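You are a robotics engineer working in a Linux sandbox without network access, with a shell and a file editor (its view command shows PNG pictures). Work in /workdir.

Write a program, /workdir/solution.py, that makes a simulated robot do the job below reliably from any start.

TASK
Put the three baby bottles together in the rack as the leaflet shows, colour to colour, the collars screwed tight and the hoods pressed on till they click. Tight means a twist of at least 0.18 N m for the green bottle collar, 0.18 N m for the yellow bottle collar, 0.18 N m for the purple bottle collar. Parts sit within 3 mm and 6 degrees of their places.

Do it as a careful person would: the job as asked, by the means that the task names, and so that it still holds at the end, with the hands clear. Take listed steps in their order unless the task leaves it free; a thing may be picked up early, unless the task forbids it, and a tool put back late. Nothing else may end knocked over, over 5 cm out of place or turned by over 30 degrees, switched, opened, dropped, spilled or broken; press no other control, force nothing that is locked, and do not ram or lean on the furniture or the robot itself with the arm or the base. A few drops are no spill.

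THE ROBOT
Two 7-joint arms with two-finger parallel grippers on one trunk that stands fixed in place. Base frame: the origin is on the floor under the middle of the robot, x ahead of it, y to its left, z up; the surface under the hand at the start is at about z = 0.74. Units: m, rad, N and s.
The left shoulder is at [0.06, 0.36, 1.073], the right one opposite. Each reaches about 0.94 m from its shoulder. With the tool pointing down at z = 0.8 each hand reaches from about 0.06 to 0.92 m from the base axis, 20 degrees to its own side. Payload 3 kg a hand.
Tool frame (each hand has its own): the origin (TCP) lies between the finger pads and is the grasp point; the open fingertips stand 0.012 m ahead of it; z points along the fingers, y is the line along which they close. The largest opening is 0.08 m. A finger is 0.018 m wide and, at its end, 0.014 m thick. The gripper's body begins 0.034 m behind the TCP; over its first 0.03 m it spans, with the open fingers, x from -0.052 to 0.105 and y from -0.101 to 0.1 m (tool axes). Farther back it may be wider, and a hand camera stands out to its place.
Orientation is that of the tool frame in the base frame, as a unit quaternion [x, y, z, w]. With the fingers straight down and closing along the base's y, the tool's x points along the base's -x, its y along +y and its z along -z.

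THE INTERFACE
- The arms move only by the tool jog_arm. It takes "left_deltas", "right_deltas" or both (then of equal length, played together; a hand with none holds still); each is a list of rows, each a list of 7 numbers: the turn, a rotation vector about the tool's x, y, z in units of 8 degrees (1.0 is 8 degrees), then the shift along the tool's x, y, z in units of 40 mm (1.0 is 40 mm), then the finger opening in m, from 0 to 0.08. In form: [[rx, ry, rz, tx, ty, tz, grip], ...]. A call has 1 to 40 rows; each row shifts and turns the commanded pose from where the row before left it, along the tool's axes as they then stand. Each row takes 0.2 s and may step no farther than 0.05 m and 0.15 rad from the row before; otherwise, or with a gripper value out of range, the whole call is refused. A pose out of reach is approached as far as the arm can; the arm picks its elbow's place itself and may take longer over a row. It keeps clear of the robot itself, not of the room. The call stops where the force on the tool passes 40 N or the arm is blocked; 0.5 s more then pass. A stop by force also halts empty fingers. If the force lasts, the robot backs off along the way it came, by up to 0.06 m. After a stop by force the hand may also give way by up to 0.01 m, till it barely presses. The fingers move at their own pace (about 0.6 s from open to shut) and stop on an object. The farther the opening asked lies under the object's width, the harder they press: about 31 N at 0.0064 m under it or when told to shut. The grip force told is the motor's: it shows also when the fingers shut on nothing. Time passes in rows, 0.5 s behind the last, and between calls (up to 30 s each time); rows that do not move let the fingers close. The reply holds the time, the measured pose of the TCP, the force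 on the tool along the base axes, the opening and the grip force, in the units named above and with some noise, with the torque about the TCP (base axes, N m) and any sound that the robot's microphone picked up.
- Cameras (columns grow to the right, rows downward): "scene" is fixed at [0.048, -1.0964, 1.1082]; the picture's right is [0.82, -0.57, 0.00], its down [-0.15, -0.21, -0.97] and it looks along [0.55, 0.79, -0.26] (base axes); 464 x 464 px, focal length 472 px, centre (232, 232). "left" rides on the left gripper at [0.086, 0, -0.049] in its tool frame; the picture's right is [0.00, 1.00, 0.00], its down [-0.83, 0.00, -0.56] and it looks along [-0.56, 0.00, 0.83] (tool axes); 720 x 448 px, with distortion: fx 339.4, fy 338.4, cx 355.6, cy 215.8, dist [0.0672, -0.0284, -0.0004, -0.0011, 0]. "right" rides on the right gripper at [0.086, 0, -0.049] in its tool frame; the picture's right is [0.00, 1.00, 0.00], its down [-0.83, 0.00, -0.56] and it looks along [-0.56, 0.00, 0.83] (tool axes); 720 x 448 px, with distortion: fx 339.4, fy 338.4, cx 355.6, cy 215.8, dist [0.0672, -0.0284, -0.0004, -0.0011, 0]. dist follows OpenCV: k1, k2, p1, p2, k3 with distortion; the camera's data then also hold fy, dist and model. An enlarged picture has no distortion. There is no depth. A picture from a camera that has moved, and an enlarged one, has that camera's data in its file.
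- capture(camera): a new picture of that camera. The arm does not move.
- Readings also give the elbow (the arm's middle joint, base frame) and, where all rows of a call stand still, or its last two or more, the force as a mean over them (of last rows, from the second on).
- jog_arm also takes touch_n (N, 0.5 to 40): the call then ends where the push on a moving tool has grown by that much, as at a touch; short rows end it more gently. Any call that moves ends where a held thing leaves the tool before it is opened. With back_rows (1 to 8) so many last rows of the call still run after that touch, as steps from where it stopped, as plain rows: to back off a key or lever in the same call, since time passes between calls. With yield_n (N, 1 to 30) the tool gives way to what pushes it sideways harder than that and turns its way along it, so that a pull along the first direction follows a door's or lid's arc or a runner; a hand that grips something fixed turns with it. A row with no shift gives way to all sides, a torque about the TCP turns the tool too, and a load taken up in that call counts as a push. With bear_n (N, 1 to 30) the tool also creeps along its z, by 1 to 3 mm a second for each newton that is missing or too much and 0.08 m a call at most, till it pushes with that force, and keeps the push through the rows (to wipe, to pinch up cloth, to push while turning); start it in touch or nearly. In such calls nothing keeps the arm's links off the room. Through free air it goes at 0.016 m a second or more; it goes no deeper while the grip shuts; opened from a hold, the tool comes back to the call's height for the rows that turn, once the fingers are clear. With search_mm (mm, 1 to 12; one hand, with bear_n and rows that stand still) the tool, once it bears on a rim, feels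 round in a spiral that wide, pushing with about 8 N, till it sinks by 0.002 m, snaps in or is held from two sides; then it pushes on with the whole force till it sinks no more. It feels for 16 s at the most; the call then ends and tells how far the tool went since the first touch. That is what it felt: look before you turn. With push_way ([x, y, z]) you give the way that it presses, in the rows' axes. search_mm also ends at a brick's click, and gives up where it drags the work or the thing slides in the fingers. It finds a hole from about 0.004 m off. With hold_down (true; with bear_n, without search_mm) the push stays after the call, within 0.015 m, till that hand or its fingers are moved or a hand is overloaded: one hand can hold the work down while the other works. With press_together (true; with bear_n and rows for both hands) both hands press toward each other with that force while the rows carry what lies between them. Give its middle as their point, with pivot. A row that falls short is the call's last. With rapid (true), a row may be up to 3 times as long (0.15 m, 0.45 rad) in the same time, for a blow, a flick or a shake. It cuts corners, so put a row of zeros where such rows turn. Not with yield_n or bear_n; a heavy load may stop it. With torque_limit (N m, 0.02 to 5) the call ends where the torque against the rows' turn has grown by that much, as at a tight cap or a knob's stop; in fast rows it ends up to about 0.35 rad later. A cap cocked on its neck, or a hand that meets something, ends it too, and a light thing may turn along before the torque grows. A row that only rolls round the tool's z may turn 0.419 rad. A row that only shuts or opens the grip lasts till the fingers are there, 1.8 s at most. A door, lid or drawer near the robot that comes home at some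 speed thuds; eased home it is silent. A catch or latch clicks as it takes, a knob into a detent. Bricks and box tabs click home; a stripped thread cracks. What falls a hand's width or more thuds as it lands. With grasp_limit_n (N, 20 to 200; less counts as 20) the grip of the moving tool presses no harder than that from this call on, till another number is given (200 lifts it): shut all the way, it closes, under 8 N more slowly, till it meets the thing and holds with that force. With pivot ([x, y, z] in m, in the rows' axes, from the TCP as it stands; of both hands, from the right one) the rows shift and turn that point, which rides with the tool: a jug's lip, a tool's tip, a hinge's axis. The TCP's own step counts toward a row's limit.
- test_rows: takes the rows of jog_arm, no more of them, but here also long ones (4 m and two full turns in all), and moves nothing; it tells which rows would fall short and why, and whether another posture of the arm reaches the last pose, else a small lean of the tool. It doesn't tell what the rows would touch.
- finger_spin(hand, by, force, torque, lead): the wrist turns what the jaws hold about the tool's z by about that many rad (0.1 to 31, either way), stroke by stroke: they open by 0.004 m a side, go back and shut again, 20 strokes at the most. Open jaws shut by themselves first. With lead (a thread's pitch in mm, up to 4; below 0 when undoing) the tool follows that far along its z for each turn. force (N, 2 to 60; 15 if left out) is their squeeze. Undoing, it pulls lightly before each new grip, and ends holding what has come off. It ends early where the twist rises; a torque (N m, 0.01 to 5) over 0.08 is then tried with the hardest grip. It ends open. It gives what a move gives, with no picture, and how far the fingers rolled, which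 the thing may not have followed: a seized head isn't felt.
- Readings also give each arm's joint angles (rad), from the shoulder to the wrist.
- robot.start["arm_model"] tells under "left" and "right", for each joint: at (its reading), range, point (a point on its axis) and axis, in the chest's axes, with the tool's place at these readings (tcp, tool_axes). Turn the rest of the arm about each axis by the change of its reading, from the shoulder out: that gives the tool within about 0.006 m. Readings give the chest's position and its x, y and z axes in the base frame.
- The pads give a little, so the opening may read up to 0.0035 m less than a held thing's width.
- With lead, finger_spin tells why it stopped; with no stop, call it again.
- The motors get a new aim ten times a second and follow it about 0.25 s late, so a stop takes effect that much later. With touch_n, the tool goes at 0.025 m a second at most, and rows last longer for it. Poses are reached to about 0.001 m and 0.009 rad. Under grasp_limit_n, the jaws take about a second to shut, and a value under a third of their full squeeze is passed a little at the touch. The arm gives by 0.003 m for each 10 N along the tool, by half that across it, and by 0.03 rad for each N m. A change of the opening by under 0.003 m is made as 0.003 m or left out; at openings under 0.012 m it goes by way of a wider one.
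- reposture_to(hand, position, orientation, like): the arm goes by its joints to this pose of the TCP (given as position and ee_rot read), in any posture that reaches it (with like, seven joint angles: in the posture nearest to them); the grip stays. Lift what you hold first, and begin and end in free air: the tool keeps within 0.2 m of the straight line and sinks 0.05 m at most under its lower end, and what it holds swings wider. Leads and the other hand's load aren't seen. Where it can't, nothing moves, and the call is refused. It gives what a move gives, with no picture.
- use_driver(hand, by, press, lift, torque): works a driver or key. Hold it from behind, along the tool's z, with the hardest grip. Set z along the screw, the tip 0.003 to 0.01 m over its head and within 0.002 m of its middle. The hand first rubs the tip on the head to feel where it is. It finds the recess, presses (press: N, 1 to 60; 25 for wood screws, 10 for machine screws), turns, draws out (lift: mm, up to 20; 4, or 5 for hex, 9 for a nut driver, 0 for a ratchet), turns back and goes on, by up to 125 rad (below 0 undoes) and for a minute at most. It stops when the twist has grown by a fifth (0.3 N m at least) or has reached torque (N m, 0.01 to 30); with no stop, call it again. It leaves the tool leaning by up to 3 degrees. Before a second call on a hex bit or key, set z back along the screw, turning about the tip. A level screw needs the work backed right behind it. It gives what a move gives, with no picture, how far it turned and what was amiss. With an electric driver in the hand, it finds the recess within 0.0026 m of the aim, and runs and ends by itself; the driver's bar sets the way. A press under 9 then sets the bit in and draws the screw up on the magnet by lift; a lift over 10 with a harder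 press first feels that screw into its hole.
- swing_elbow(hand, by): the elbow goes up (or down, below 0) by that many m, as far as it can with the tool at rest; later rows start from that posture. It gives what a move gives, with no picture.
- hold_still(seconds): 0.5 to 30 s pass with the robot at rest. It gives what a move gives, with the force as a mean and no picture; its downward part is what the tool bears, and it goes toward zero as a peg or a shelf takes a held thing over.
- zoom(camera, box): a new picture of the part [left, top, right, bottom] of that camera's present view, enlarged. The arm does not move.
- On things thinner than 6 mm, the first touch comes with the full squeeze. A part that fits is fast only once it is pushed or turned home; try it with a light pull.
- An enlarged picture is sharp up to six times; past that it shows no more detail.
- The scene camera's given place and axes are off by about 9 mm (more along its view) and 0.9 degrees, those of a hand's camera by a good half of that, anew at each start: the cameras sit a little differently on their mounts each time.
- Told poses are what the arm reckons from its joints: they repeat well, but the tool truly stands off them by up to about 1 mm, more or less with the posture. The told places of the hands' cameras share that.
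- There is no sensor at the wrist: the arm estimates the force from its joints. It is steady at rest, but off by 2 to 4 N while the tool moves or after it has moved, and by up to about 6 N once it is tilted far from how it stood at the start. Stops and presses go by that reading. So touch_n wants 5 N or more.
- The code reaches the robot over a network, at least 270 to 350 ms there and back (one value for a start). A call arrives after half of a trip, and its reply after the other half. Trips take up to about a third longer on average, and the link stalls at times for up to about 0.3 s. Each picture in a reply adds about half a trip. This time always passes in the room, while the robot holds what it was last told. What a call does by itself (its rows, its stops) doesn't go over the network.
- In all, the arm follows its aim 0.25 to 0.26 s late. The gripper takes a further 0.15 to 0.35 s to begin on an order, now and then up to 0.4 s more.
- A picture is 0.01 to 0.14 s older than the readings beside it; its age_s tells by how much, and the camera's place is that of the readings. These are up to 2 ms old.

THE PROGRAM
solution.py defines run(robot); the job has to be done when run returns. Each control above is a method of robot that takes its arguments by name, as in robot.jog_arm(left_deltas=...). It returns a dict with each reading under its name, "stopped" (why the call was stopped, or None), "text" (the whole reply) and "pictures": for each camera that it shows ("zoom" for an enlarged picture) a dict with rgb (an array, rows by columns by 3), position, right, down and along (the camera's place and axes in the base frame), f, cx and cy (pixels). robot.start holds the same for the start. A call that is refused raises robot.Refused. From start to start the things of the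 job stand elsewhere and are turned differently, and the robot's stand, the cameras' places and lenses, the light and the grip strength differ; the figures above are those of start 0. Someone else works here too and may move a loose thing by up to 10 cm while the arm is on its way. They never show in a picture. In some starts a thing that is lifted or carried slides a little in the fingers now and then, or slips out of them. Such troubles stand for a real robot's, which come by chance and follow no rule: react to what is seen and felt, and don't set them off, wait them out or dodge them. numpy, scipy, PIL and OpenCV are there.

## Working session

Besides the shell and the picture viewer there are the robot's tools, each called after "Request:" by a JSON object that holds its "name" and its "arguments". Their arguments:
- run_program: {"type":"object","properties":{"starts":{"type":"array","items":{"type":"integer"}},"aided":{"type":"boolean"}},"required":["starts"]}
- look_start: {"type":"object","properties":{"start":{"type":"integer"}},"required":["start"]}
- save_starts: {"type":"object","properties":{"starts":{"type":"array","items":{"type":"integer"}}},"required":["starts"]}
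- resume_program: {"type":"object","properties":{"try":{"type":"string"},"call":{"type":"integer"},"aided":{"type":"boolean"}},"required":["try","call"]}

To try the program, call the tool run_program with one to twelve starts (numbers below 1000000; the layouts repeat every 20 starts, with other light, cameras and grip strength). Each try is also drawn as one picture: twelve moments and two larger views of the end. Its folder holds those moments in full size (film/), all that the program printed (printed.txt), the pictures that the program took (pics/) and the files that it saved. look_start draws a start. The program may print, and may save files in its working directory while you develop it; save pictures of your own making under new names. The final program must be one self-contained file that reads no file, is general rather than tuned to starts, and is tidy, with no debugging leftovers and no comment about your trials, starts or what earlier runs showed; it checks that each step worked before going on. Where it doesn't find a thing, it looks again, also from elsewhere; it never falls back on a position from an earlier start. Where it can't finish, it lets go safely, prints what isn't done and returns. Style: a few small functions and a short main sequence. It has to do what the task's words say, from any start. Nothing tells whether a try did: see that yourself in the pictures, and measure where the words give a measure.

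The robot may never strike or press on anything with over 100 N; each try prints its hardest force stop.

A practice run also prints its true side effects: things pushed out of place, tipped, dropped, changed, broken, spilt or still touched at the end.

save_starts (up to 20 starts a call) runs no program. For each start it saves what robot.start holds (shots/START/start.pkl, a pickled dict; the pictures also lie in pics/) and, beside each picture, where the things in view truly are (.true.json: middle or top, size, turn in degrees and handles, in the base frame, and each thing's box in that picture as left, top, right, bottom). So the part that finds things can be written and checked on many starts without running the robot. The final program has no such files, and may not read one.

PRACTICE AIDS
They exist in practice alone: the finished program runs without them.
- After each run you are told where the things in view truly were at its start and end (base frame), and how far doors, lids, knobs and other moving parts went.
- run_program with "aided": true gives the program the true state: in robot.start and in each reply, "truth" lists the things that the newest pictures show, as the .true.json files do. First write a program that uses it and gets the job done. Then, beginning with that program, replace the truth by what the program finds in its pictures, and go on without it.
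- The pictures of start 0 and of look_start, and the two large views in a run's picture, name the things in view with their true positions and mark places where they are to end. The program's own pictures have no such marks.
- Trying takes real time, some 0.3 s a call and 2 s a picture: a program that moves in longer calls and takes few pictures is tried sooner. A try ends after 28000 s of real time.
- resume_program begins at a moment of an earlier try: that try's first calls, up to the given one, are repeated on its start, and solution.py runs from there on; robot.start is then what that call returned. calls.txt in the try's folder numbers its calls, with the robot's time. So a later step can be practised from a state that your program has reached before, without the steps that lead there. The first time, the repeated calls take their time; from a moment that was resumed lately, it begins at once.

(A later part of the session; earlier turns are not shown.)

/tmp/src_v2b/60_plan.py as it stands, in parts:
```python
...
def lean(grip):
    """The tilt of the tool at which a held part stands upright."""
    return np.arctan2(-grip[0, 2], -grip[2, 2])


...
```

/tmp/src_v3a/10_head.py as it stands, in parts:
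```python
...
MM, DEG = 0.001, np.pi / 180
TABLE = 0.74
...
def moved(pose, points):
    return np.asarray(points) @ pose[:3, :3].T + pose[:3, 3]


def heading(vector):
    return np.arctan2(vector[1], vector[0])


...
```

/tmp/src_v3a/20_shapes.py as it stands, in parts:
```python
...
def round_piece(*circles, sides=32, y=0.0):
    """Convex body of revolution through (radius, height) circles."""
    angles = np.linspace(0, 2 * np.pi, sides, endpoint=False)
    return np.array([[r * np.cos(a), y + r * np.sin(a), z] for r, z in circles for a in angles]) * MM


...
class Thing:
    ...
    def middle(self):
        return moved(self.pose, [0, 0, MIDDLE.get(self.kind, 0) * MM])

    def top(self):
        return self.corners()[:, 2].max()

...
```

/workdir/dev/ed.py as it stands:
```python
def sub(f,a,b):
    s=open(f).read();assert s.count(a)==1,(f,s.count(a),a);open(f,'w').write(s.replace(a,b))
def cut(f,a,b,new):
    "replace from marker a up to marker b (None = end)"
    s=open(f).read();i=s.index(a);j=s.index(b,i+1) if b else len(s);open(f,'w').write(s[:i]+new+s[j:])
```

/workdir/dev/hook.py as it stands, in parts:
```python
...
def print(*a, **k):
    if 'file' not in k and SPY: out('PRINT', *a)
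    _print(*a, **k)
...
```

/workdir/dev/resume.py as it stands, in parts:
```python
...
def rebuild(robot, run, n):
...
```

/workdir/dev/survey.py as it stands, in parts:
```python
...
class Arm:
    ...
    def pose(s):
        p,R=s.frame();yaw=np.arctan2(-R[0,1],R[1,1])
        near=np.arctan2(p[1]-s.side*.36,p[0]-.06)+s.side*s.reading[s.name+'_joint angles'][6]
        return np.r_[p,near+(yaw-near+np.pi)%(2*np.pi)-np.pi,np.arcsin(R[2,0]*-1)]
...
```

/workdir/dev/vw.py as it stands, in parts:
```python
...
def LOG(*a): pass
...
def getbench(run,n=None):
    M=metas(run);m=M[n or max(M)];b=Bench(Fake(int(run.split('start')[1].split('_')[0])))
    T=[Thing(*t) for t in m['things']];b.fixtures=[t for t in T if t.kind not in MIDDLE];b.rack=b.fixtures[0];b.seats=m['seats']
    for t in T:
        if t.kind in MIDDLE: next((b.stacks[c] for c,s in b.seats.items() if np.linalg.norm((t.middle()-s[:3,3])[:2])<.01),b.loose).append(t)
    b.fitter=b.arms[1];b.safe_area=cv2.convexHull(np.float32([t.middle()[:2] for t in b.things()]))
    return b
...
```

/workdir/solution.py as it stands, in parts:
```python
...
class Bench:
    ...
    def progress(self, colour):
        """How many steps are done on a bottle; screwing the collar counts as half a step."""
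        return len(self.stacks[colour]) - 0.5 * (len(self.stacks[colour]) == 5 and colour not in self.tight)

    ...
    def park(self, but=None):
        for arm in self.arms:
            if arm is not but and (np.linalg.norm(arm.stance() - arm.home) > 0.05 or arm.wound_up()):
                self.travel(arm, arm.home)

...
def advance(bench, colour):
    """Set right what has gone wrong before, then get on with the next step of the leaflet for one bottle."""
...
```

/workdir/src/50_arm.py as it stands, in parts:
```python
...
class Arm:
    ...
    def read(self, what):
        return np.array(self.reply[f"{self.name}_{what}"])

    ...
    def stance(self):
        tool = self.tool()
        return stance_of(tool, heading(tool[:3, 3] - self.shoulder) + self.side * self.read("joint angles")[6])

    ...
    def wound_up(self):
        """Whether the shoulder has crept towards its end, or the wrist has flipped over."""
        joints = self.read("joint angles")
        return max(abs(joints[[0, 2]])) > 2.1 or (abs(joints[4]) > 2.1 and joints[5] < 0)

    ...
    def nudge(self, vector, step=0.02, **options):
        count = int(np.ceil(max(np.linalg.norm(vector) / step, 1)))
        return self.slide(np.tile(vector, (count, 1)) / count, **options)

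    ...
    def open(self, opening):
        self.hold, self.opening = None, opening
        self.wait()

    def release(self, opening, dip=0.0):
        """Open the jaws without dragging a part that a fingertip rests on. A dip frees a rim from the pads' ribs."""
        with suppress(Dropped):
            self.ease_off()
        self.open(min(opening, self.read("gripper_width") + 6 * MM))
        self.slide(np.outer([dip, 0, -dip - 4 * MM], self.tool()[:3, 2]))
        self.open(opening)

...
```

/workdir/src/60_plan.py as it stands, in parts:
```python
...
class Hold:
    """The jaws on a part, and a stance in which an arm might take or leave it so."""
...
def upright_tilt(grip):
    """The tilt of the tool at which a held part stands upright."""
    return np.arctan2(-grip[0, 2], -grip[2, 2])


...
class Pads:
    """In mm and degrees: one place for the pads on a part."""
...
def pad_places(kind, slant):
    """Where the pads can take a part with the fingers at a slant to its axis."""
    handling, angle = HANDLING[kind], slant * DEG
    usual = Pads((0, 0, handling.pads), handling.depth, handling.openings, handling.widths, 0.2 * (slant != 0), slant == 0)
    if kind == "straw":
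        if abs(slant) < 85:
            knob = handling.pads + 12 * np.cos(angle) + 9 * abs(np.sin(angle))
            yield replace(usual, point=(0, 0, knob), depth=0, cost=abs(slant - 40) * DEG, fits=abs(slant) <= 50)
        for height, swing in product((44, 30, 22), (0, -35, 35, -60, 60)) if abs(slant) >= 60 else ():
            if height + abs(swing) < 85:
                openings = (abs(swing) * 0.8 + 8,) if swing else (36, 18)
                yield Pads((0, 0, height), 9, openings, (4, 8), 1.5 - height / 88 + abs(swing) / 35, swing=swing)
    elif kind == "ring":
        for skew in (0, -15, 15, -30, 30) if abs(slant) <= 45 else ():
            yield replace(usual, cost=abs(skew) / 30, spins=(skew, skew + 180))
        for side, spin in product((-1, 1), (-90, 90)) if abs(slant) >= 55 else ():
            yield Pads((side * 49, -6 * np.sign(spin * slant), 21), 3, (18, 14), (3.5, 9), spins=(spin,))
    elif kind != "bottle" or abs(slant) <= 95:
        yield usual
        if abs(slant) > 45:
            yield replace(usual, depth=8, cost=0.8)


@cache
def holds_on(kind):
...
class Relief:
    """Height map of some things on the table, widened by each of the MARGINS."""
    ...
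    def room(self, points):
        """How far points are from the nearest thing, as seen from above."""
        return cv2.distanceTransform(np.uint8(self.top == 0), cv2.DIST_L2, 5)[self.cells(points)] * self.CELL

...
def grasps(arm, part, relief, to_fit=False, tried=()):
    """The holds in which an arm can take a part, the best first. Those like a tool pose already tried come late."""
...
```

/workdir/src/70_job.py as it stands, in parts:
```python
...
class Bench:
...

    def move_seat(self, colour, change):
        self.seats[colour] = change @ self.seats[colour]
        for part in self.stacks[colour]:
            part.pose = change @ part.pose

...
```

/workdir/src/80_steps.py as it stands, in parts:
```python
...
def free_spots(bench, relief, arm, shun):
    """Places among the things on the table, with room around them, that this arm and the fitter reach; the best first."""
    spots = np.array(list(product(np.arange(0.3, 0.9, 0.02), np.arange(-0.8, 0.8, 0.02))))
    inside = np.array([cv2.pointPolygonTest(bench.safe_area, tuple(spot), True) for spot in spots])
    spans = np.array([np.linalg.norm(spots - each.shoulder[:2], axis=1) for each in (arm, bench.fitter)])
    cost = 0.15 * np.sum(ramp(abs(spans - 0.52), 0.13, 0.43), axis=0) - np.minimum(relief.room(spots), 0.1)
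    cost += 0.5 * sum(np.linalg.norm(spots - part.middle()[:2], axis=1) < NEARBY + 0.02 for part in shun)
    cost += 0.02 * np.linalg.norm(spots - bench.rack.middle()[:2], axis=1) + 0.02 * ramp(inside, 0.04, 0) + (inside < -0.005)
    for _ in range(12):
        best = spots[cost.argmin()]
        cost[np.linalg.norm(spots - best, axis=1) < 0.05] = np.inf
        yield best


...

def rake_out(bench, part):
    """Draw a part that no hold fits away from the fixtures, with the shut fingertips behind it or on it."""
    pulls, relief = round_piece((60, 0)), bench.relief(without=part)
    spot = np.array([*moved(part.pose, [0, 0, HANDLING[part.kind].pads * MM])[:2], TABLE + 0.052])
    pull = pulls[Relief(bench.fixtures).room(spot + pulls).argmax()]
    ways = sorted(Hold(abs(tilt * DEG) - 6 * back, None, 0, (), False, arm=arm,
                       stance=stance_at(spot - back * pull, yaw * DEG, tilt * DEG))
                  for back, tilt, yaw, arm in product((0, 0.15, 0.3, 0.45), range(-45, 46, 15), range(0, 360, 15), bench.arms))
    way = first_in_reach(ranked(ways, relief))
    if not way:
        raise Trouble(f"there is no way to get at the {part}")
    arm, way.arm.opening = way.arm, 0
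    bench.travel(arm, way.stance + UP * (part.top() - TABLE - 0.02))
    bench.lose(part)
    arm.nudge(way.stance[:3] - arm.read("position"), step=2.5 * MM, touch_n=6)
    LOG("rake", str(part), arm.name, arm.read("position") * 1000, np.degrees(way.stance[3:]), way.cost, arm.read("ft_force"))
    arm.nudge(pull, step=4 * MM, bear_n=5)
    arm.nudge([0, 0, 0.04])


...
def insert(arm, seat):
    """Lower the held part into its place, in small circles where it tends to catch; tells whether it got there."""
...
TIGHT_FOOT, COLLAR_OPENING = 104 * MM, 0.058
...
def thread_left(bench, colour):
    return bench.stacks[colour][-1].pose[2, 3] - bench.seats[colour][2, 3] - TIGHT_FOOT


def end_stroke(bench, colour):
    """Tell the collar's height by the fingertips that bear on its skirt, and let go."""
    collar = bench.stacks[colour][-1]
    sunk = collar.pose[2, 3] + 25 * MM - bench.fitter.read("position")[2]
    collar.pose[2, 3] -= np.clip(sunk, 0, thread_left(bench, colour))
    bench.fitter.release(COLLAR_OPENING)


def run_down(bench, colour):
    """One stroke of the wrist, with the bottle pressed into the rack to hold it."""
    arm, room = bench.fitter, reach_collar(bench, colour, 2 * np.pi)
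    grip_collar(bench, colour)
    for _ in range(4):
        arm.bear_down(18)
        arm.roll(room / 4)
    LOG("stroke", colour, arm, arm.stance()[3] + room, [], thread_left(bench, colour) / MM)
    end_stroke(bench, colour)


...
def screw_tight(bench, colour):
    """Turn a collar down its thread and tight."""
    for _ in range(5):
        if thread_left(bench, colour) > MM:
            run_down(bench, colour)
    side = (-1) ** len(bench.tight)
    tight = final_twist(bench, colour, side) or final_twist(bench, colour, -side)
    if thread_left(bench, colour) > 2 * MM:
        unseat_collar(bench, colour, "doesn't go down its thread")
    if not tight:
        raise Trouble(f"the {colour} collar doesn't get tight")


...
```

View /tmp/v.png

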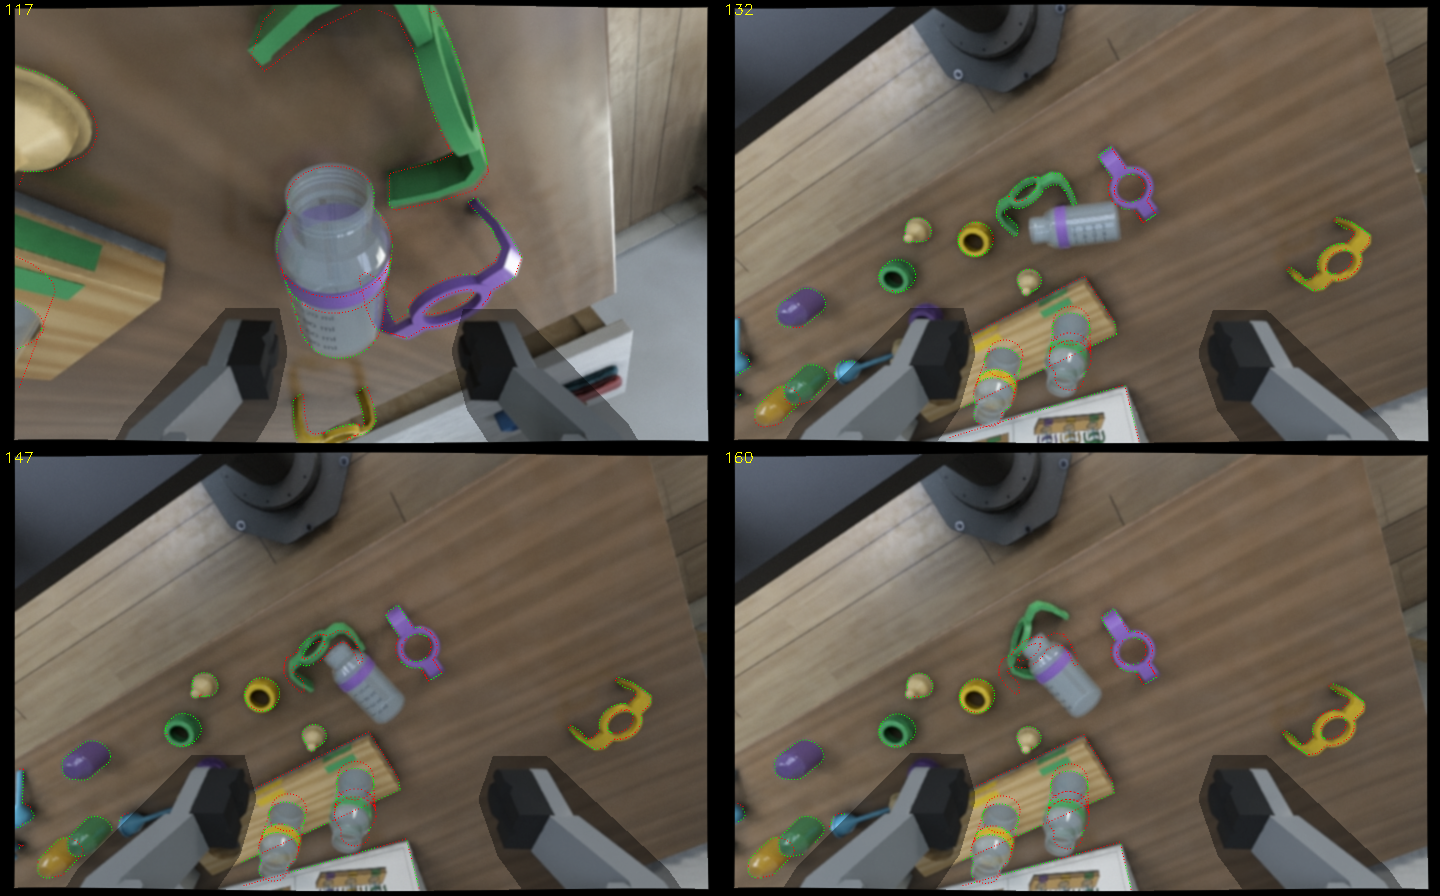

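```bash
cd /workdir && grep -a -B1 "passed its limit" runs/051_start159/log.txt runs/051_start154/log.txt runs/051_start155/log.txt | sed 's/the force on the tool passed its limit//; s/(the readings are from after the stop)//; s/runs.051_start//' | cut -c1-170; grep -a "stroke" runs/051_start14[2467]/log.txt | awk '{print $5,$6,$(NF-9),$(NF-8),$(NF-7),$(NF-6),$(NF-5),$NF}' | head -24; grep -a '^\[' runs/051_start157/log.txt | grep -a -A22 -m1 "green bottle left" | cut -c1-230
```

```text
159/log.txt-[447 825s] twist idle -0.04: 0.06 [540.6 -23.  874.9] [-1.9 -1.5 13.4]
159/log.txt:[451 832s]   STOP stopped in row 3 (right hand):  at 40 N  [] {} [0.5418, -0.0225, 0.8757] [-3.0, -2.6, 6.6] 0.0412
159/log.txt-[456 838s] twist idle -0.04: 0.12 [541.3 -22.  875.5] [-3.8 -3.1  8. ]
159/log.txt:[460 844s]   STOP stopped in row 2 (right hand):  at 40 N  [] {} [0.5421, -0.0219, 0.8757] [-3.2, -1.8, 7.1] 0.0412
159/log.txt-[465 849s] twist idle -0.04: 0.12 [542.1 -21.5 875.4] [-4.6 -0.1  4.1]
159/log.txt:[472 860s]   STOP stopped in row 1 (right hand):  at 40 N  [] {} [0.5432, -0.0214, 0.8756] [-1.9, 0.5, 5.7] 0.0412
159/log.txt-[474 862s] twist idle -0.04: 0.04 [543.2 -21.4 875.3] [-2.8 -2.2  7.7]
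159/log.txt:[480 871s]   STOP stopped in row 1 (right hand):  at 40 N  [] {} [0.5441, -0.0212, 0.8753] [-2.3, -1.3, 6.2] 0.0412
159/log.txt-[483 874s] twist idle -0.04: 0.08 [544.  -20.9 875.4] [-3.3  0.7  3.3]
159/log.txt:[488 882s]   STOP stopped in row 1 (right hand):  at 40 N  [] {} [0.5457, -0.0203, 0.8757] [-2.4, -0.6, 8.3] 0.0412
159/log.txt-[492 887s] twist idle -0.04: 0.17 [545.5 -21.6 875.7] [-2.3 -1.2  6.4]
159/log.txt:[496 894s]   STOP stopped in row 4 (right hand):  at 40 N  [] {} [0.5461, -0.0208, 0.8757] [-2.0, -0.2, 6.2] 0.0412
--
159/log.txt-[555 972s] twist idle -0.12: 0.11 [544.3 -20.2 875.3] [-0.9  1.1  8.5]
159/log.txt:[562 983s]   STOP stopped in row 1 (right hand):  at 40 N  [] {} [0.5452, -0.0192, 0.8757] [-1.3, -1.0, 6.3] 0.0408
--
154/log.txt-[521 948s] twist idle -0.18: 0.29 [742.6  26.6 873.9] [-5.1 -0.4 22.5]
154/log.txt:[523 951s]   STOP stopped in row 2 (right hand):  at 40 N  [] {} [0.7432, 0.0269, 0.8758] [-3.0, -1.6, 6.2] 0.0413
--
155/log.txt-[488 860s] twist idle -0.10: 0.06 [ 642.5 -123.1  874.3] [-2.1  2.  17.9]
155/log.txt:[492 865s]   STOP stopped in row 1 (right hand):  at 40 N  [] {} [0.6427, -0.1229, 0.8759] [-1.9, 1.1, 6.6] 0.0412
turned 305 left 7.0 [692.5 25.5 880.9] 42.0
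turned 305 left 3.9 [692.8 25.3 878.5] 42.3
turned 305 left 1.5 [691.2 25.3 874.4] 42.3
turned 96 left -0.0 [691.9 24.1 875.1] 40.9
turned 305 left 7.0 [692.8 -99.2 880.9] 42.0
turned 305 left 3.9 [692.8 -98.8 878.4] 41.6
turned 305 left 1.4 [691.8 -98.8 874.1] 41.3
turned 160 left -0.0 [693.3 -98.1 873.4] 41.6
turned 305 7.0 [ 692.3 -224.4 881.4] 42.0
turned 305 4.4 [ 692.3 -224.5 878.2] 42.3
turned 305 1.2 [ 691.3 -225.2 873.6] 42.3
turned 128 -0.0 [ 692. -223. 874.] 41.3
turned 305 left 7.0 [692.6 -77.4 880.5] 41.1
turned 305 left 3.5 [692.3 -74.8 878.7] 41.1
turned 305 1.7 [692.6 -76.3 875. ] 41.1
turned 128 left -0.0 [692.2 -73.3 874.3] 41.1
turned 305 7.0 [ 692. -200.6 882.1] 42.0
turned 305 [ 691.5 -201.3 879.4] [ 41.1
turned 305 [ 692.4 -201.9 875. ] 41.1
turned 96 -0.0 [ 693.5 -199.6 874.2] 41.3
turned 305 [ 691.1 -324.2 881.8] [ 41.1
turned 305 [ 691.9 -324.4 879. ] 41.1
turned 304 2.0 [ 690.8 -324.7 874.9] 41.1
turned 160 -0.0 [ 691.3 -324.1 874.2] 41.1
[44 107s] PRINT Trouble: the green bottle left the fingers
[57 146s] rake green bottle right [870.   -6.3 791.4] [195. -45.   0.] -0.7452456809172021 [-0.1 -1.4  0.6]
[71 184s] follow yellow ring [882.4 108.1 765. ] sup 0.94 seen 1.00 pic 71 
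[71 184s] PRINT Trouble: the yellow ring isn't where it was
[75 200s] follow green bottle [769.5  72.9 769.8] sup 0.60 seen 0.71 pic 75 
[78 205s] picked green bottle ASKEW left [816.1  70.6 790.9] [ -4.9  -0.8 -10.6] slant 95 open 60 cost 6.9 w 60.0
[82 211s] PRINT Trouble: the jaws didn't get hold of the green bottle
[93 240s] follow green bottle [769.7  73.2 770.1] sup 0.62 seen 0.70 pic 93 
[96 244s]   SHORT left goal [819.4  69.1 813.5] [-5.2 -0.7 -4.5] at [817.1  70.4 815.5] [-5.2  0.7 -4.4] [0.337, 1.34, 0.04, 0.559, 0.035, 1.215, 0.244] clock: 244.3 | left_position: [0.8171, 0.0704, 0.8155] | left_ee_rot: [0.045,
[96 244s] PRINT Trouble: the left arm fell short
[103 258s] follow yellow bottle [636.1 168.2 799. ] sup 0.84 seen 1.00 pic 103 
[107 266s] picked yellow bottle  left [636.4 168.5 852.8] [-22.8  -0.3   0.2] slant 0 open 60 cost 0.3 w 35.1
[111 273s]   STOP stopped in row 8 (left hand): touch [] {'touch_n': 6} [0.6203, -0.0801, 0.8528] [-0.6, -1.5, -0.5] 0.0351
[111 273s] passed yellow bottle  left [620.3 -80.1 852.8] [ 0.  -0.5 -0.3] slant -0 open 60 cost 0.3 w 35.1
[116 279s] follow yellow bottle [619.4 -81.2 799. ] sup 0.78 seen 1.00 pic 116 
[120 290s] follow yellow bottle [619.5 -81.1 799. ] sup 0.79 seen 1.00 pic 120 
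[124 297s] picked yellow bottle  right [619.  -80.6 852.9] [14.9  0.2 -0.1] slant 0 open 60 cost 0.4 w 34.2
[127 300s] rise right [ 2.7 -0.8 -2.1  1.9 -0.9  1.   0.7] [618.7 -80.8 877.3]
[128 302s] unwind right [ 2.5 -0.6 -1.8  1.6 -0.6  1.4  0.6] [ 618.3  -81.4 1120. ]
[131 311s] grip yellow bottle [-0.  -0.   0.5] lean 0.0 sup 0.53/0.69 pic 131  | before  [ 0.2  0.2 -0. ]
[131 311s] aim None rack off [0.7 0.2 0. ] sup 0.82 seen 0.84 pic 131  | load 
[134 316s] entry [ 0.1 -0.5 -3.7] F [-1.  -0.2  0.5]
[135 319s] depth [0.1 0.1 0. ] F [-1.  -1.3  6.4]
```

```bash
cd /workdir && grep -ac "unwind" runs/051_*/log.txt | tr '\n' ' '; python - <<'E'
import sys;sys.path.insert(0,'dev')
from ed import *
f='src/80_steps.py'
cut(f,'def end_stroke(','def run_down(','''def end_stroke(bench, colour):
    """Let go of a collar, and tell its height by touching its top with the fingertips."""
    arm, collar = bench.fitter, bench.stacks[colour][-1]
    arm.release(0.05)
    arm.nudge(moved(collar.pose, [0, 0, 0.036]) - arm.read("position"))
    arm.open(0.036)
    arm.nudge([0, 0, -0.012], step=2 * MM, touch_n=8)
    collar.pose[2, 3] = min(collar.pose[2, 3], arm.read("position")[2] - 0.032)
    LOG("gauge", colour, "left %.1f" % (thread_left(bench, colour) / MM), arm.read("position") * 1000, arm.read("ft_force"))
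    arm.opening = COLLAR_OPENING
    arm.nudge([0, 0, 3 * MM])


''')
sub(f,'''        if thread_left(bench, colour) > MM:''','''        if thread_left(bench, colour) > 1.3 * MM:''')
sub(f,'''    if thread_left(bench, colour) > 2 * MM:''','''    if thread_left(bench, colour) > 3 * MM:''')
sub(f,'''    inside = np.array([cv2.pointPolygonTest(bench.safe_area, tuple(spot), True) for spot in spots])
''','''    inside = bench.inside(spots)
''')
cut(f,'def rake_out(','    ways = sorted(Hold(','''def rake_out(bench, part):
    """Draw a part that no hold fits towards free space, with the shut fingertips behind its highest place or on it."""
    pulls, relief, corners = round_piece((60, 0)), bench.relief(without=part), part.corners()
    spot = np.array([*corners[corners[:, 2] > part.top() - 3 * MM, :2].mean(axis=0), TABLE + 0.052])
    ends = spot + pulls
    pull = pulls[np.argmax(2 * np.minimum(Relief(bench.fixtures).room(ends), 0.08) + relief.room(ends)
                           + 3 * np.minimum(bench.inside(ends), 0.02))]
''')
f='src/70_job.py'
sub(f,'''    def move_seat(self''','''    def inside(self, points):
        """How far points are within the part of the table that things were found on."""
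        return np.array([cv2.pointPolygonTest(self.safe_area, tuple(point[:2]), True) for point in points])

    def move_seat(self''')
f='src/60_plan.py'
sub(f,'''    elif kind != "bottle" or abs(slant) <= 95:
        yield usual
        if abs(slant) > 45:
            yield replace(usual, depth=8, cost=0.8)
''','''    elif kind != "bottle" or abs(slant) <= 95:
        yield usual
        if abs(slant) > 45:
            yield replace(usual, depth=8, cost=0.8)
        if abs(slant) >= 55 and kind == "bottle":
            yield Pads((0, 0, 74), 8, (78, 68), (52, 58), cost=0.3)
''')
f='src/50_arm.py'
sub(f,'''        return max(abs(joints[[0, 2]])) > 2.1 or (''','''        return max(abs(joints[[0, 2]])) > (2.8 if self.hold else 2.2) or (''')
E
cat > /tmp/t.py <<'E'
exec(open('/workdir/dev/vw.py').read())
np.set_printoptions(precision=1,suppress=True)
for run,n,kind in (('051_start150',117,'bottle'),('051_start150',141,'bottle'),('051_start150',236,'bottle'),('051_start157',75,'bottle')):
    b=getbench(run,n)
    for p in b.loose:
        if p.kind==kind and p.lean()>1:
            print(run,p,p.middle()*1000,p.askew,np.degrees(p.lean()),np.degrees(heading(p.pose[:3,2])))
            for a in b.arms:
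                h=next(grasps(a,p,b.relief(without=p)),None); print('  ',a.name,h and (round(h.cost,2),h.stance[:3]*1000,np.degrees(h.stance[3:]),h.opening,np.degrees(upright_tilt(h.grip))))
E
python /tmp/t.py
```

```text
runs/051_start142/log.txt:2 runs/051_start144/log.txt:2 runs/051_start146/log.txt:2 runs/051_start147/log.txt:2 runs/051_start148/log.txt:2 runs/051_start150/log.txt:9 runs/051_start154/log.txt:3 runs/051_start155/log.txt:2 runs/051_start157/log.txt:4 runs/051_start159/log.txt:2 051_start150 purple bottle [522.2  36.4 769.2] True 88.74514677580821 -123.91667628213789
   left (np.float64(3.06), array([512.4,  20.2, 776.5]), array([-124.1,  -28.7,   -7.7]), 0.078, np.float64(59.999999999999986))
   right (np.float64(3.51), array([513.2,  21.2, 777.1]), array([55.9, 18.7,  7.7]), 0.068, np.float64(-70.00000000000003))
051_start150 purple bottle [366.8  49.2 769.9] True 91.58699739138797 -171.21554753289183
   left (np.float64(2.74), array([315.8,  41.3, 771.1]), array([ 8.8, 31.6, -0.3]), 0.06, np.float64(-59.999999999999986))
   right (np.float64(2.81), array([315.8,  41.3, 771.1]), array([ 8.8, 31.6, -0.3]), 0.06, np.float64(-59.999999999999986))
051_start157 green bottle [772.6  73.4 767.8] True 89.26525987735474 -5.9696267080068495
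   left (np.float64(4.4), array([788.2,  72.9, 775.9]), array([-6.1, -4.3, -7.5]), 0.078, np.float64(85.00000000000001))
   right None
```

```bash
cd /workdir && cat > /tmp/x.py <<'E'
def _run(robot):
    b = rebuild(robot, '051_start150', 132)
    b.last_seen = np.array([.5, 0])
    for c, p in (('purple', 0), ('green', 1)):
      for k in range(9):
        try: advance(b, c)
        except Trouble as t: print('Trouble', t)
        if b.progress(c) > p: break
    b.park()
E
cat src/*.py dev/hook.py dev/resume.py /tmp/x.py > solution.py
```

```text
(no output)
```

Request:
{"name": "resume_program", "arguments": {"try": "051_start150", "call": 132, "aided": true}}

```text
start 150: the program ran to its end; ended at 530 s after 137 calls; force stops 0; side effects: none; picture: runs/052_start150/film.png
truly, at the start (base frame, m): green banded baby bottle middle [0.681, 0.052, 0.799], turned 117.0 degrees; green handle ring middle [0.479, -0.026, 0.765], turned -103.0 degrees; vent straw middle [0.543, -0.412, 0.752], turned -15.0 degrees; bottle teat middle [0.4, -0.19, 0.759], turned 73.0 degrees; yellow banded baby bottle middle [0.863, 0.129, 0.799], turned 107.0 degrees; yellow handle ring middle [0.72, 0.297, 0.765], turned 116.0 degrees; vent straw middle [0.409, -0.573, 0.752], turned 58.0 degrees; bottle teat middle [0.551, -0.096, 0.759], turned 175.0 degrees; purple banded baby bottle middle [0.607, 0.151, 0.799], turned -65.0 degrees; purple handle ring middle [0.488, 0.102, 0.765], turned 3.0 degrees; vent straw middle [0.446, -0.672, 0.752], turned 96.0 degrees; bottle teat middle [0.552, -0.345, 0.759], turned 91.0 degrees; green bottle collar middle [0.442, -0.261, 0.75], turned 8.0 degrees; green bottle hood middle [0.519, -0.518, 0.764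], turned -1.0 degrees; yellow bottle collar middle [0.453, -0.124, 0.75], turned -2.0 degrees; yellow bottle hood middle [0.529, -0.596, 0.764], turned -89.0 degrees
truly, at the end (base frame, m): green banded baby bottle middle [0.642, -0.075, 0.807], turned 138.0 degrees; green handle ring middle [0.642, -0.074, 0.827], turned -91.0 degrees; vent straw middle [0.543, -0.412, 0.752], turned -15.0 degrees; bottle teat middle [0.4, -0.19, 0.759], turned 73.0 degrees; yellow banded baby bottle middle [0.641, -0.199, 0.807], turned 120.0 degrees; yellow handle ring middle [0.72, 0.297, 0.765], turned 116.0 degrees; vent straw middle [0.409, -0.573, 0.752], turned 58.0 degrees; bottle teat middle [0.551, -0.096, 0.759], turned 175.0 degrees; purple banded baby bottle middle [0.641, -0.325, 0.807], turned 132.0 degrees; vent straw middle [0.446, -0.672, 0.752], turned 96.0 degrees; bottle teat middle [0.552, -0.345, 0.759], turned 91.0 degrees; green bottle collar middle [0.442, -0.261, 0.75], turned 8.0 degrees; green bottle hood middle [0.519, -0.518, 0.764], turned -1.0 degrees; yellow bottle collar middle [0.453, -0.124, 0.75], turned -2.0 degrees; yellow bottle hood middle [0.529, -0.596, 0.764], turned -89.0 degrees; purple bottle collar middle [0.524, -0.273, 0.75], turned 86.0 degrees
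Trouble the green ring doesn't go into its place
```

```bash
cd /workdir && grep -a '^\[' runs/052_start150/log.txt | grep -v "touch \[" | cut -c1-170; cat > /tmp/x.py <<'E'
def _run(robot):
    b = rebuild(robot, '051_start148', 491)
    for c in ('green', 'yellow'):
      for k in range(4):
        try: advance(b, c)
        except Trouble as t: print('Trouble', t)
        if b.progress(c) > 4.7: break
    b.park()
E
cat src/*.py dev/hook.py dev/resume.py /tmp/x.py > solution.py
```

```text
[11 296s] follow purple bottle [499.9  11.3 768.1] sup 0.68 seen 1.00 pic 11 err [-1.1 -2.7  1.1] tilt 90.0/90
[15 304s] picked purple bottle  right [494.4  -6.5 775.3] [67.1 25.1 15.1] slant -65 open 78 cost 4.6 w 53.4
[19 314s] passed purple bottle  right [ 518.4 -176.2  824.5] [119.6 -55.    0.1] slant -65 open 78 cost 4.6 w 53.0
[24 320s] follow purple bottle [ 520.4 -179.8  799. ] sup 0.06 seen 0.99 pic 24 err [ 3.4 -6.8  0. ] tilt 0.0/0
[25 324s] rise right [ 2.7 -0.9 -1.9  2.2 -1.6  1.8 -0.4] [ 505.9 -155.3  868.2]
[26 326s] unwind right [ 2.3 -0.7 -1.3  2.1 -1.3  2.  -0.8] [ 505.9 -155.2 1119.2]
[37 356s] follow purple bottle [ 518.5 -175.7  799. ] sup 0.82 seen 1.00 pic 37 err [ 0.5 -0.7  0. ] tilt 0.0/0
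[41 363s] picked purple bottle  right [ 518.9 -176.   852.6] [89.8  0.  -0.2] slant 0 open 60 cost 0.5 w 35.2
[46 370s] grip purple bottle [-0.  -0.  -0.5] lean -0.0 sup 0.54/0.70 pic 46 err [ 0.4 -0.5  0.8] tilt 0.3/0 | before err [ 0.4 -0.5  0.3] tilt 0.3/0 [ 0.2 -0.3  0. ]
[46 370s] aim None rack off [ 1.  -0.3  0. ] sup 0.67 seen 0.52 pic 46  | load err [ 0.4 -0.5  0.3] tilt 0.3/0
[49 375s] entry [-0.5 -0.2 -2.7] F [0.3 0.2 1.1]
[50 378s] depth [-0.4  0.  -0.2] F [-1.1 -0.5  4.8]
[56 385s] inspect purple bottle off [0.4 0.3 0. ] sup 0.59 seen 1.00 pic 56 err [ 0.5 -0.7  0. ] tilt 0.0/0
[60 395s] follow green ring [448.  -18.4 758.4] sup 0.96 seen 1.00 pic 60 err [-1.  -0.4  0.4] tilt 69.5/70 yaw -91.9/-92.0
[64 403s] picked green ring  right [450.7 -67.6 765.1] [-1.6 14.5 -0. ] slant -55 open 18 cost 1.9 w 6.3
[68 412s] passed green ring  right [461.3 -31.1 764.2] [-60.1 -54.9   0.3] slant -55 open 18 cost 1.9 w 6.3
[73 418s] follow green ring [501.   -0.6 765. ] sup 0.94 seen 0.95 pic 73 err [-0.  -0.6 -0. ] tilt 0.0/0 yaw -150.7/-151.0
[76 425s] follow green ring [501.1   0.2 765. ] sup 0.96 seen 1.00 pic 76 err [ 0.1  0.2 -0. ] tilt 0.0/0 yaw -150.6/-151.0
[80 434s] picked green ring  right [501.7   0.3 788.3] [29.2 -0.1  0.3] slant 0 open 72 cost 0.5 w 51.1
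[85 440s] grip green ring [-0.   0.   0.4] lean 0.0 sup 0.42/0.92 pic 85 err [-0.  -0.7 -0. ] tilt 0.2/0 yaw -90.2/-87.0 | before err [-0.  -0.7  0.4] tilt 0.2/0 yaw -90.
[85 440s] aim green bottle off [-4.2  2.   0. ] sup 0.14 seen 0.51 pic 85 err [-6.   8.3 -3. ] tilt 0.0/8 | load err [-0.  -0.7  0.4] tilt 0.2/0 yaw -90.2/-87.0
[94 459s] aim green bottle off [ 2.7 -9.6  0. ] sup 0.27 seen 0.48 pic 94 err [ 0.9 -3.4 -3. ] tilt 0.0/8 | load err [-0.   0.8 -0. ] tilt 0.4/0 yaw -90.2/-82.0
[97 463s] entry [-0.3 -0.  -3.7] F [ 0.2 -0.4  1.3]
[98 466s] depth [ -0.5  -2.3 -16.6] F [-0.4 -0.4  2.5]
[99 467s] depth [  0.3   0.9 -17.1] F [0.3 0.7 1.8]
[101 470s] entry [-0.3 -0.5 -4.2] F [ 0.2 -0.3 -0.7]
[102 475s] depth [ -1.5  -0.4 -15.8] F [ 0.7 -0.5  1.4]
[103 478s] depth [  0.3  -0.  -14.8] F [1.6 1.2 2.1]
[105 481s] entry [-0.4  0.6 -3.5] F [ 0.7  1.3 -0.3]
[106 482s] PRINT Trouble the green ring doesn't go into its place
[109 487s] passed green ring  right [500.3   0.3 802.3] [60.  -0.2 -0. ] slant -0 open 72 cost 0.5 w 50.0
[114 493s] follow green ring [501.7   4.1 765. ] sup 0.52 seen 1.00 pic 114 err [0.7 0.1 0. ] tilt 0.0/0 yaw -116.1/-102.0
[117 497s] follow green ring [501.7   4.1 765. ] sup 0.95 seen 1.00 pic 117 err [0.7 0.1 0. ] tilt 0.0/0 yaw -102.3/-102.0
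[121 505s] picked green ring  right [501.3   3.8 788.5] [78.  -0.1 -0.1] slant 0 open 72 cost 1.6 w 51.1
[126 510s] grip SLID green ring [ 0.  -0.   1.4] lean -0.0 sup 0.86/0.92 pic 126 err [ 0.3  0.2 -0.6] tilt 0.1/0 yaw -89.9/-90.0 | before err [0.3 0.2 0.8] tilt 0.1/0 yaw
[126 510s] aim green bottle off [0.6 0.3 0. ] sup 0.49 seen 0.43 pic 126 err [0.7 0.5 0. ] tilt 0.0/0 | load err [ 0.3  0.2 -0.6] tilt 0.1/0 yaw -89.9/-90.0
[129 514s] entry [ 0.1 -0.5 -4.6] F [ 0.   0.5 -0.4]
[130 518s] depth [-0.1 -0.1  0.1] F [0.1 0.  7. ]
[136 525s] inspect green ring off [0.2 0.2 0. ] sup 0.83 seen 1.00 pic 136 err [ 0.3 -0.6  0. ] tilt 0.0/0 yaw -90.6/-91.0
[137 530s] end real 211 cpu 13
```

Request:
{"name": "resume_program", "arguments": {"try": "051_start148", "call": 491, "aided": true}}

```text
start 148: the program ran to its end; ended at 1381 s after 283 calls; force stops 0; side effects: none; picture: runs/053_start148/film.png
truly, at the start (base frame, m): green banded baby bottle middle [0.574, 0.15, 0.799], turned 159.0 degrees; green handle ring middle [0.795, 0.126, 0.765], turned -162.0 degrees; vent straw middle [0.749, -0.575, 0.752], turned 69.0 degrees; bottle teat middle [0.535, -0.315, 0.759], turned 77.0 degrees; yellow banded baby bottle middle [0.697, 0.245, 0.799], turned -15.0 degrees; yellow handle ring middle [0.585, 0.295, 0.765], turned -125.0 degrees; vent straw middle [0.47, -0.505, 0.752], turned -155.0 degrees; bottle teat middle [0.532, -0.095, 0.759], turned 159.0 degrees; purple banded baby bottle middle [0.856, 0.269, 0.799], turned -21.0 degrees; purple handle ring middle [0.463, 0.245, 0.765], turned -109.0 degrees; vent straw middle [0.705, -0.666, 0.752], turned -95.0 degrees; bottle teat middle [0.441, -0.031, 0.759], turned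 41.0 degrees; green bottle collar middle [0.541, -0.593, 0.75], turned -80.0 degrees; green bottle hood middle [0.613, -0.394, 0.764], turned -118.0 degrees; yellow bottle collar middle [0.531, -0.221, 0.75], turned 117.0 degrees; yellow bottle hood middle [0.834, -0.48, 0.764], turned 118.0 degrees
truly, at the end (base frame, m): green banded baby bottle middle [0.692, -0.025, 0.807], turned -59.0 degrees; green handle ring middle [0.691, -0.025, 0.827], turned 90.0 degrees; vent straw middle [0.692, -0.275, 0.83], turned 115.0 degrees; bottle teat middle [0.692, -0.276, 0.887], turned 67.0 degrees; yellow banded baby bottle middle [0.693, -0.149, 0.807], turned 174.0 degrees; yellow handle ring middle [0.693, -0.149, 0.827], turned -90.0 degrees; vent straw middle [0.691, -0.024, 0.83], turned -143.0 degrees; bottle teat middle [0.691, -0.024, 0.887], turned -74.0 degrees; purple banded baby bottle middle [0.692, -0.275, 0.807], turned -15.0 degrees; purple handle ring middle [0.691, -0.275, 0.827], turned -90.0 degrees; vent straw middle [0.694, -0.149, 0.83], turned 11.0 degrees; bottle teat middle [0.694, -0.149, 0.887], turned -177.0 degrees; green bottle collar middle [0.692, -0.025, 0.862], turned -41.0 degrees; green bottle hood middle [0.613, -0.394, 0.764], turned -118.0 degrees; yellow bottle collar middle [0.693, -0.149, 0.862], turned 51.0 degrees; yellow bottle hood middle [0.834, -0.48, 0.764], turned 118.0 degrees
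```

```bash
cd /workdir && grep -a '^\[' runs/053_start148/log.txt | grep -v "touch \[" | cut -c1-150
```

```text
[14 956s] stroke green turned 305 [] left 7.0 [692.5 -23.4 882.1] [-1.3  0.5 12.8] w 41.6
[22 968s] gauge green left 5.3 [693.1 -24.6 889.3] [ 0.2 -0.5  2.5]
[37 995s] stroke green turned 305 [] left 5.3 [693.5 -22.9 880.7] [-0.6 -1.  16.5] w 42.0
[45 1006s] gauge green left 2.6 [693.3 -24.  886.6] [ 0.2 -0.1  3.6]
[62 1035s] stroke green turned 305 [] left 2.6 [691.9 -24.9 875.7] [-5.7 -4.6 15.6] w 41.2
[70 1047s] gauge green left 1.1 [692.6 -23.4 885.1] [ 1.  -0.4  4.1]
[92 1078s] twist idle -0.07: 0.21 [693.3 -24.  877.6] [-3.  -2.5 15.4]
[100 1088s] twist idle -0.07: 0.40 [693.4 -24.4 875.2] [-4.9 -5.4 18.7]
[101 1089s] stroke green turned 64 [21. 40.] left 1.1 [693.2 -24.5 875.2] [-1.  -4.1 18.8] w 41.8
[110 1102s] gauge green left 0.9 [692.4 -24.2 884.9] [ 1.3 -0.3  3.5]
[113 1106s] aim beige teat off [-1.5  0.3  0. ] sup 0.86 seen 0.99 pic 113 err [ 0.9 -0.   0. ] tilt 0.0/0 | load 
[113 1106s] handles green ring [691.7 -23.9 827. ] sup 0.63 seen 1.00 pic 113 err [ 0.7  0.1 -0. ] tilt 0.0/0 yaw 3.4/-177.0
[124 1124s] aim beige teat off [-0.2 -0.1  0. ] sup 0.96 seen 0.99 pic 124 err [ 0.7 -0.2  0. ] tilt 0.0/0 | load 
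[124 1124s] handles green ring [691.  -24.9 827. ] sup 0.62 seen 1.00 pic 124 err [1.  0.1 0. ] tilt 0.0/0 yaw 90.6/90.0
[127 1130s] follow yellow collar [ 531.9 -221.5  750. ] sup 1.00 seen 0.99 pic 127 err [ 0.9 -0.5  0. ] tilt 0.0/0
[131 1137s] picked yellow collar  right [ 531.8 -221.7  757.5] [89.8  0.  -0.2] slant 0 open 66 cost 0.5 w 47.1
[136 1144s] grip yellow collar [ 0.  -0.  -0.1] lean -0.0 sup 0.95/0.97 pic 136 err [-0.4  0.1  0.4] tilt 0.2/0 | before err [-0.4  0.1  0.3] tilt 0.2
[136 1144s] aim beige teat off [0.6 0.9 0. ] sup 0.92 seen 0.81 pic 136 err [1.2 0.4 0. ] tilt 0.0/0 | load err [-0.4  0.1  0.3] tilt 0.2/0
[139 1150s] entry [-0.4  0.  -3.4] F [ 0.4 -0.4  1.3]
[140 1158s] depth [-1.3 -0.2 -0.3] F [-1.1 -1.2 10.1]
[146 1166s] inspect yellow collar off [-0.9 -0.1  0. ] sup 0.43 seen 0.99 pic 146 err [0.3 0.3 0. ] tilt 0.0/0
[160 1196s] stroke yellow turned 305 [] left 7.0 [ 692.5 -148.1  883.3] [ 0.   2.8 15.3] w 42.0
[168 1208s] gauge yellow left 5.3 [ 691.8 -149.3  889.3] [-0.3  0.   0.9]
[183 1234s] stroke yellow turned 305 [] left 5.3 [ 693.3 -148.1  881.2] [ 0.6  2.4 16. ] w 42.2
[191 1246s] gauge yellow left 2.6 [ 692.  -149.6  886.6] [-0.8  0.   3.1]
[207 1273s] stroke yellow turned 304 [] left 2.6 [ 692.1 -149.   877.2] [-1.5  1.  14.5] w 42.2
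[215 1284s] gauge yellow left 1.1 [ 692.4 -149.3  885.1] [-0.5  1.2  2.3]
[237 1316s] twist idle -0.07: 0.16 [ 693.2 -149.6  876.9] [-0.8  0.3 14.1]
[245 1326s] twist idle -0.07: 0.04 [ 694.  -149.6  874.6] [ 0.3 -0.7 19.1]
[252 1335s] twist idle -0.07: 0.22 [ 693.3 -149.5  874.4] [-0.8  0.3 22.8]
[258 1342s] twist idle -0.07: 0.51 [ 693.2 -149.2  874.5] [-2.7  2.5 26.7]
[259 1343s] stroke yellow turned 128 [22. 51.] left 1.1 [ 693.4 -149.1  874.5] [-5.6 -0.5 29.5] w 41.8
[268 1356s] gauge yellow left 1.0 [ 692.1 -149.5  885. ] [0.4 1.2 4.3]
[271 1359s] aim beige teat off [2.  0.1 0. ] sup 0.85 seen 0.99 pic 271 err [-0.4 -0.5  0. ] tilt 0.0/0 | load 
[271 1359s] handles yellow ring [ 693.  -149.6  827. ] sup 0.61 seen 1.00 pic 271 err [ 1.  -0.6 -0. ] tilt 0.0/0 yaw 126.6/-54.0
[282 1376s] aim beige teat off [ 0.4 -0.   0. ] sup 0.82 seen 0.99 pic 282 err [-0.  -0.5  0. ] tilt 0.0/0 | load 
[282 1376s] handles yellow ring [ 693.5 -149.3  827. ] sup 0.61 seen 1.00 pic 282 err [ 0.5 -0.3  0. ] tilt 0.0/0 yaw 90.4/-90.0
[283 1381s] end real 879 cpu 3
```

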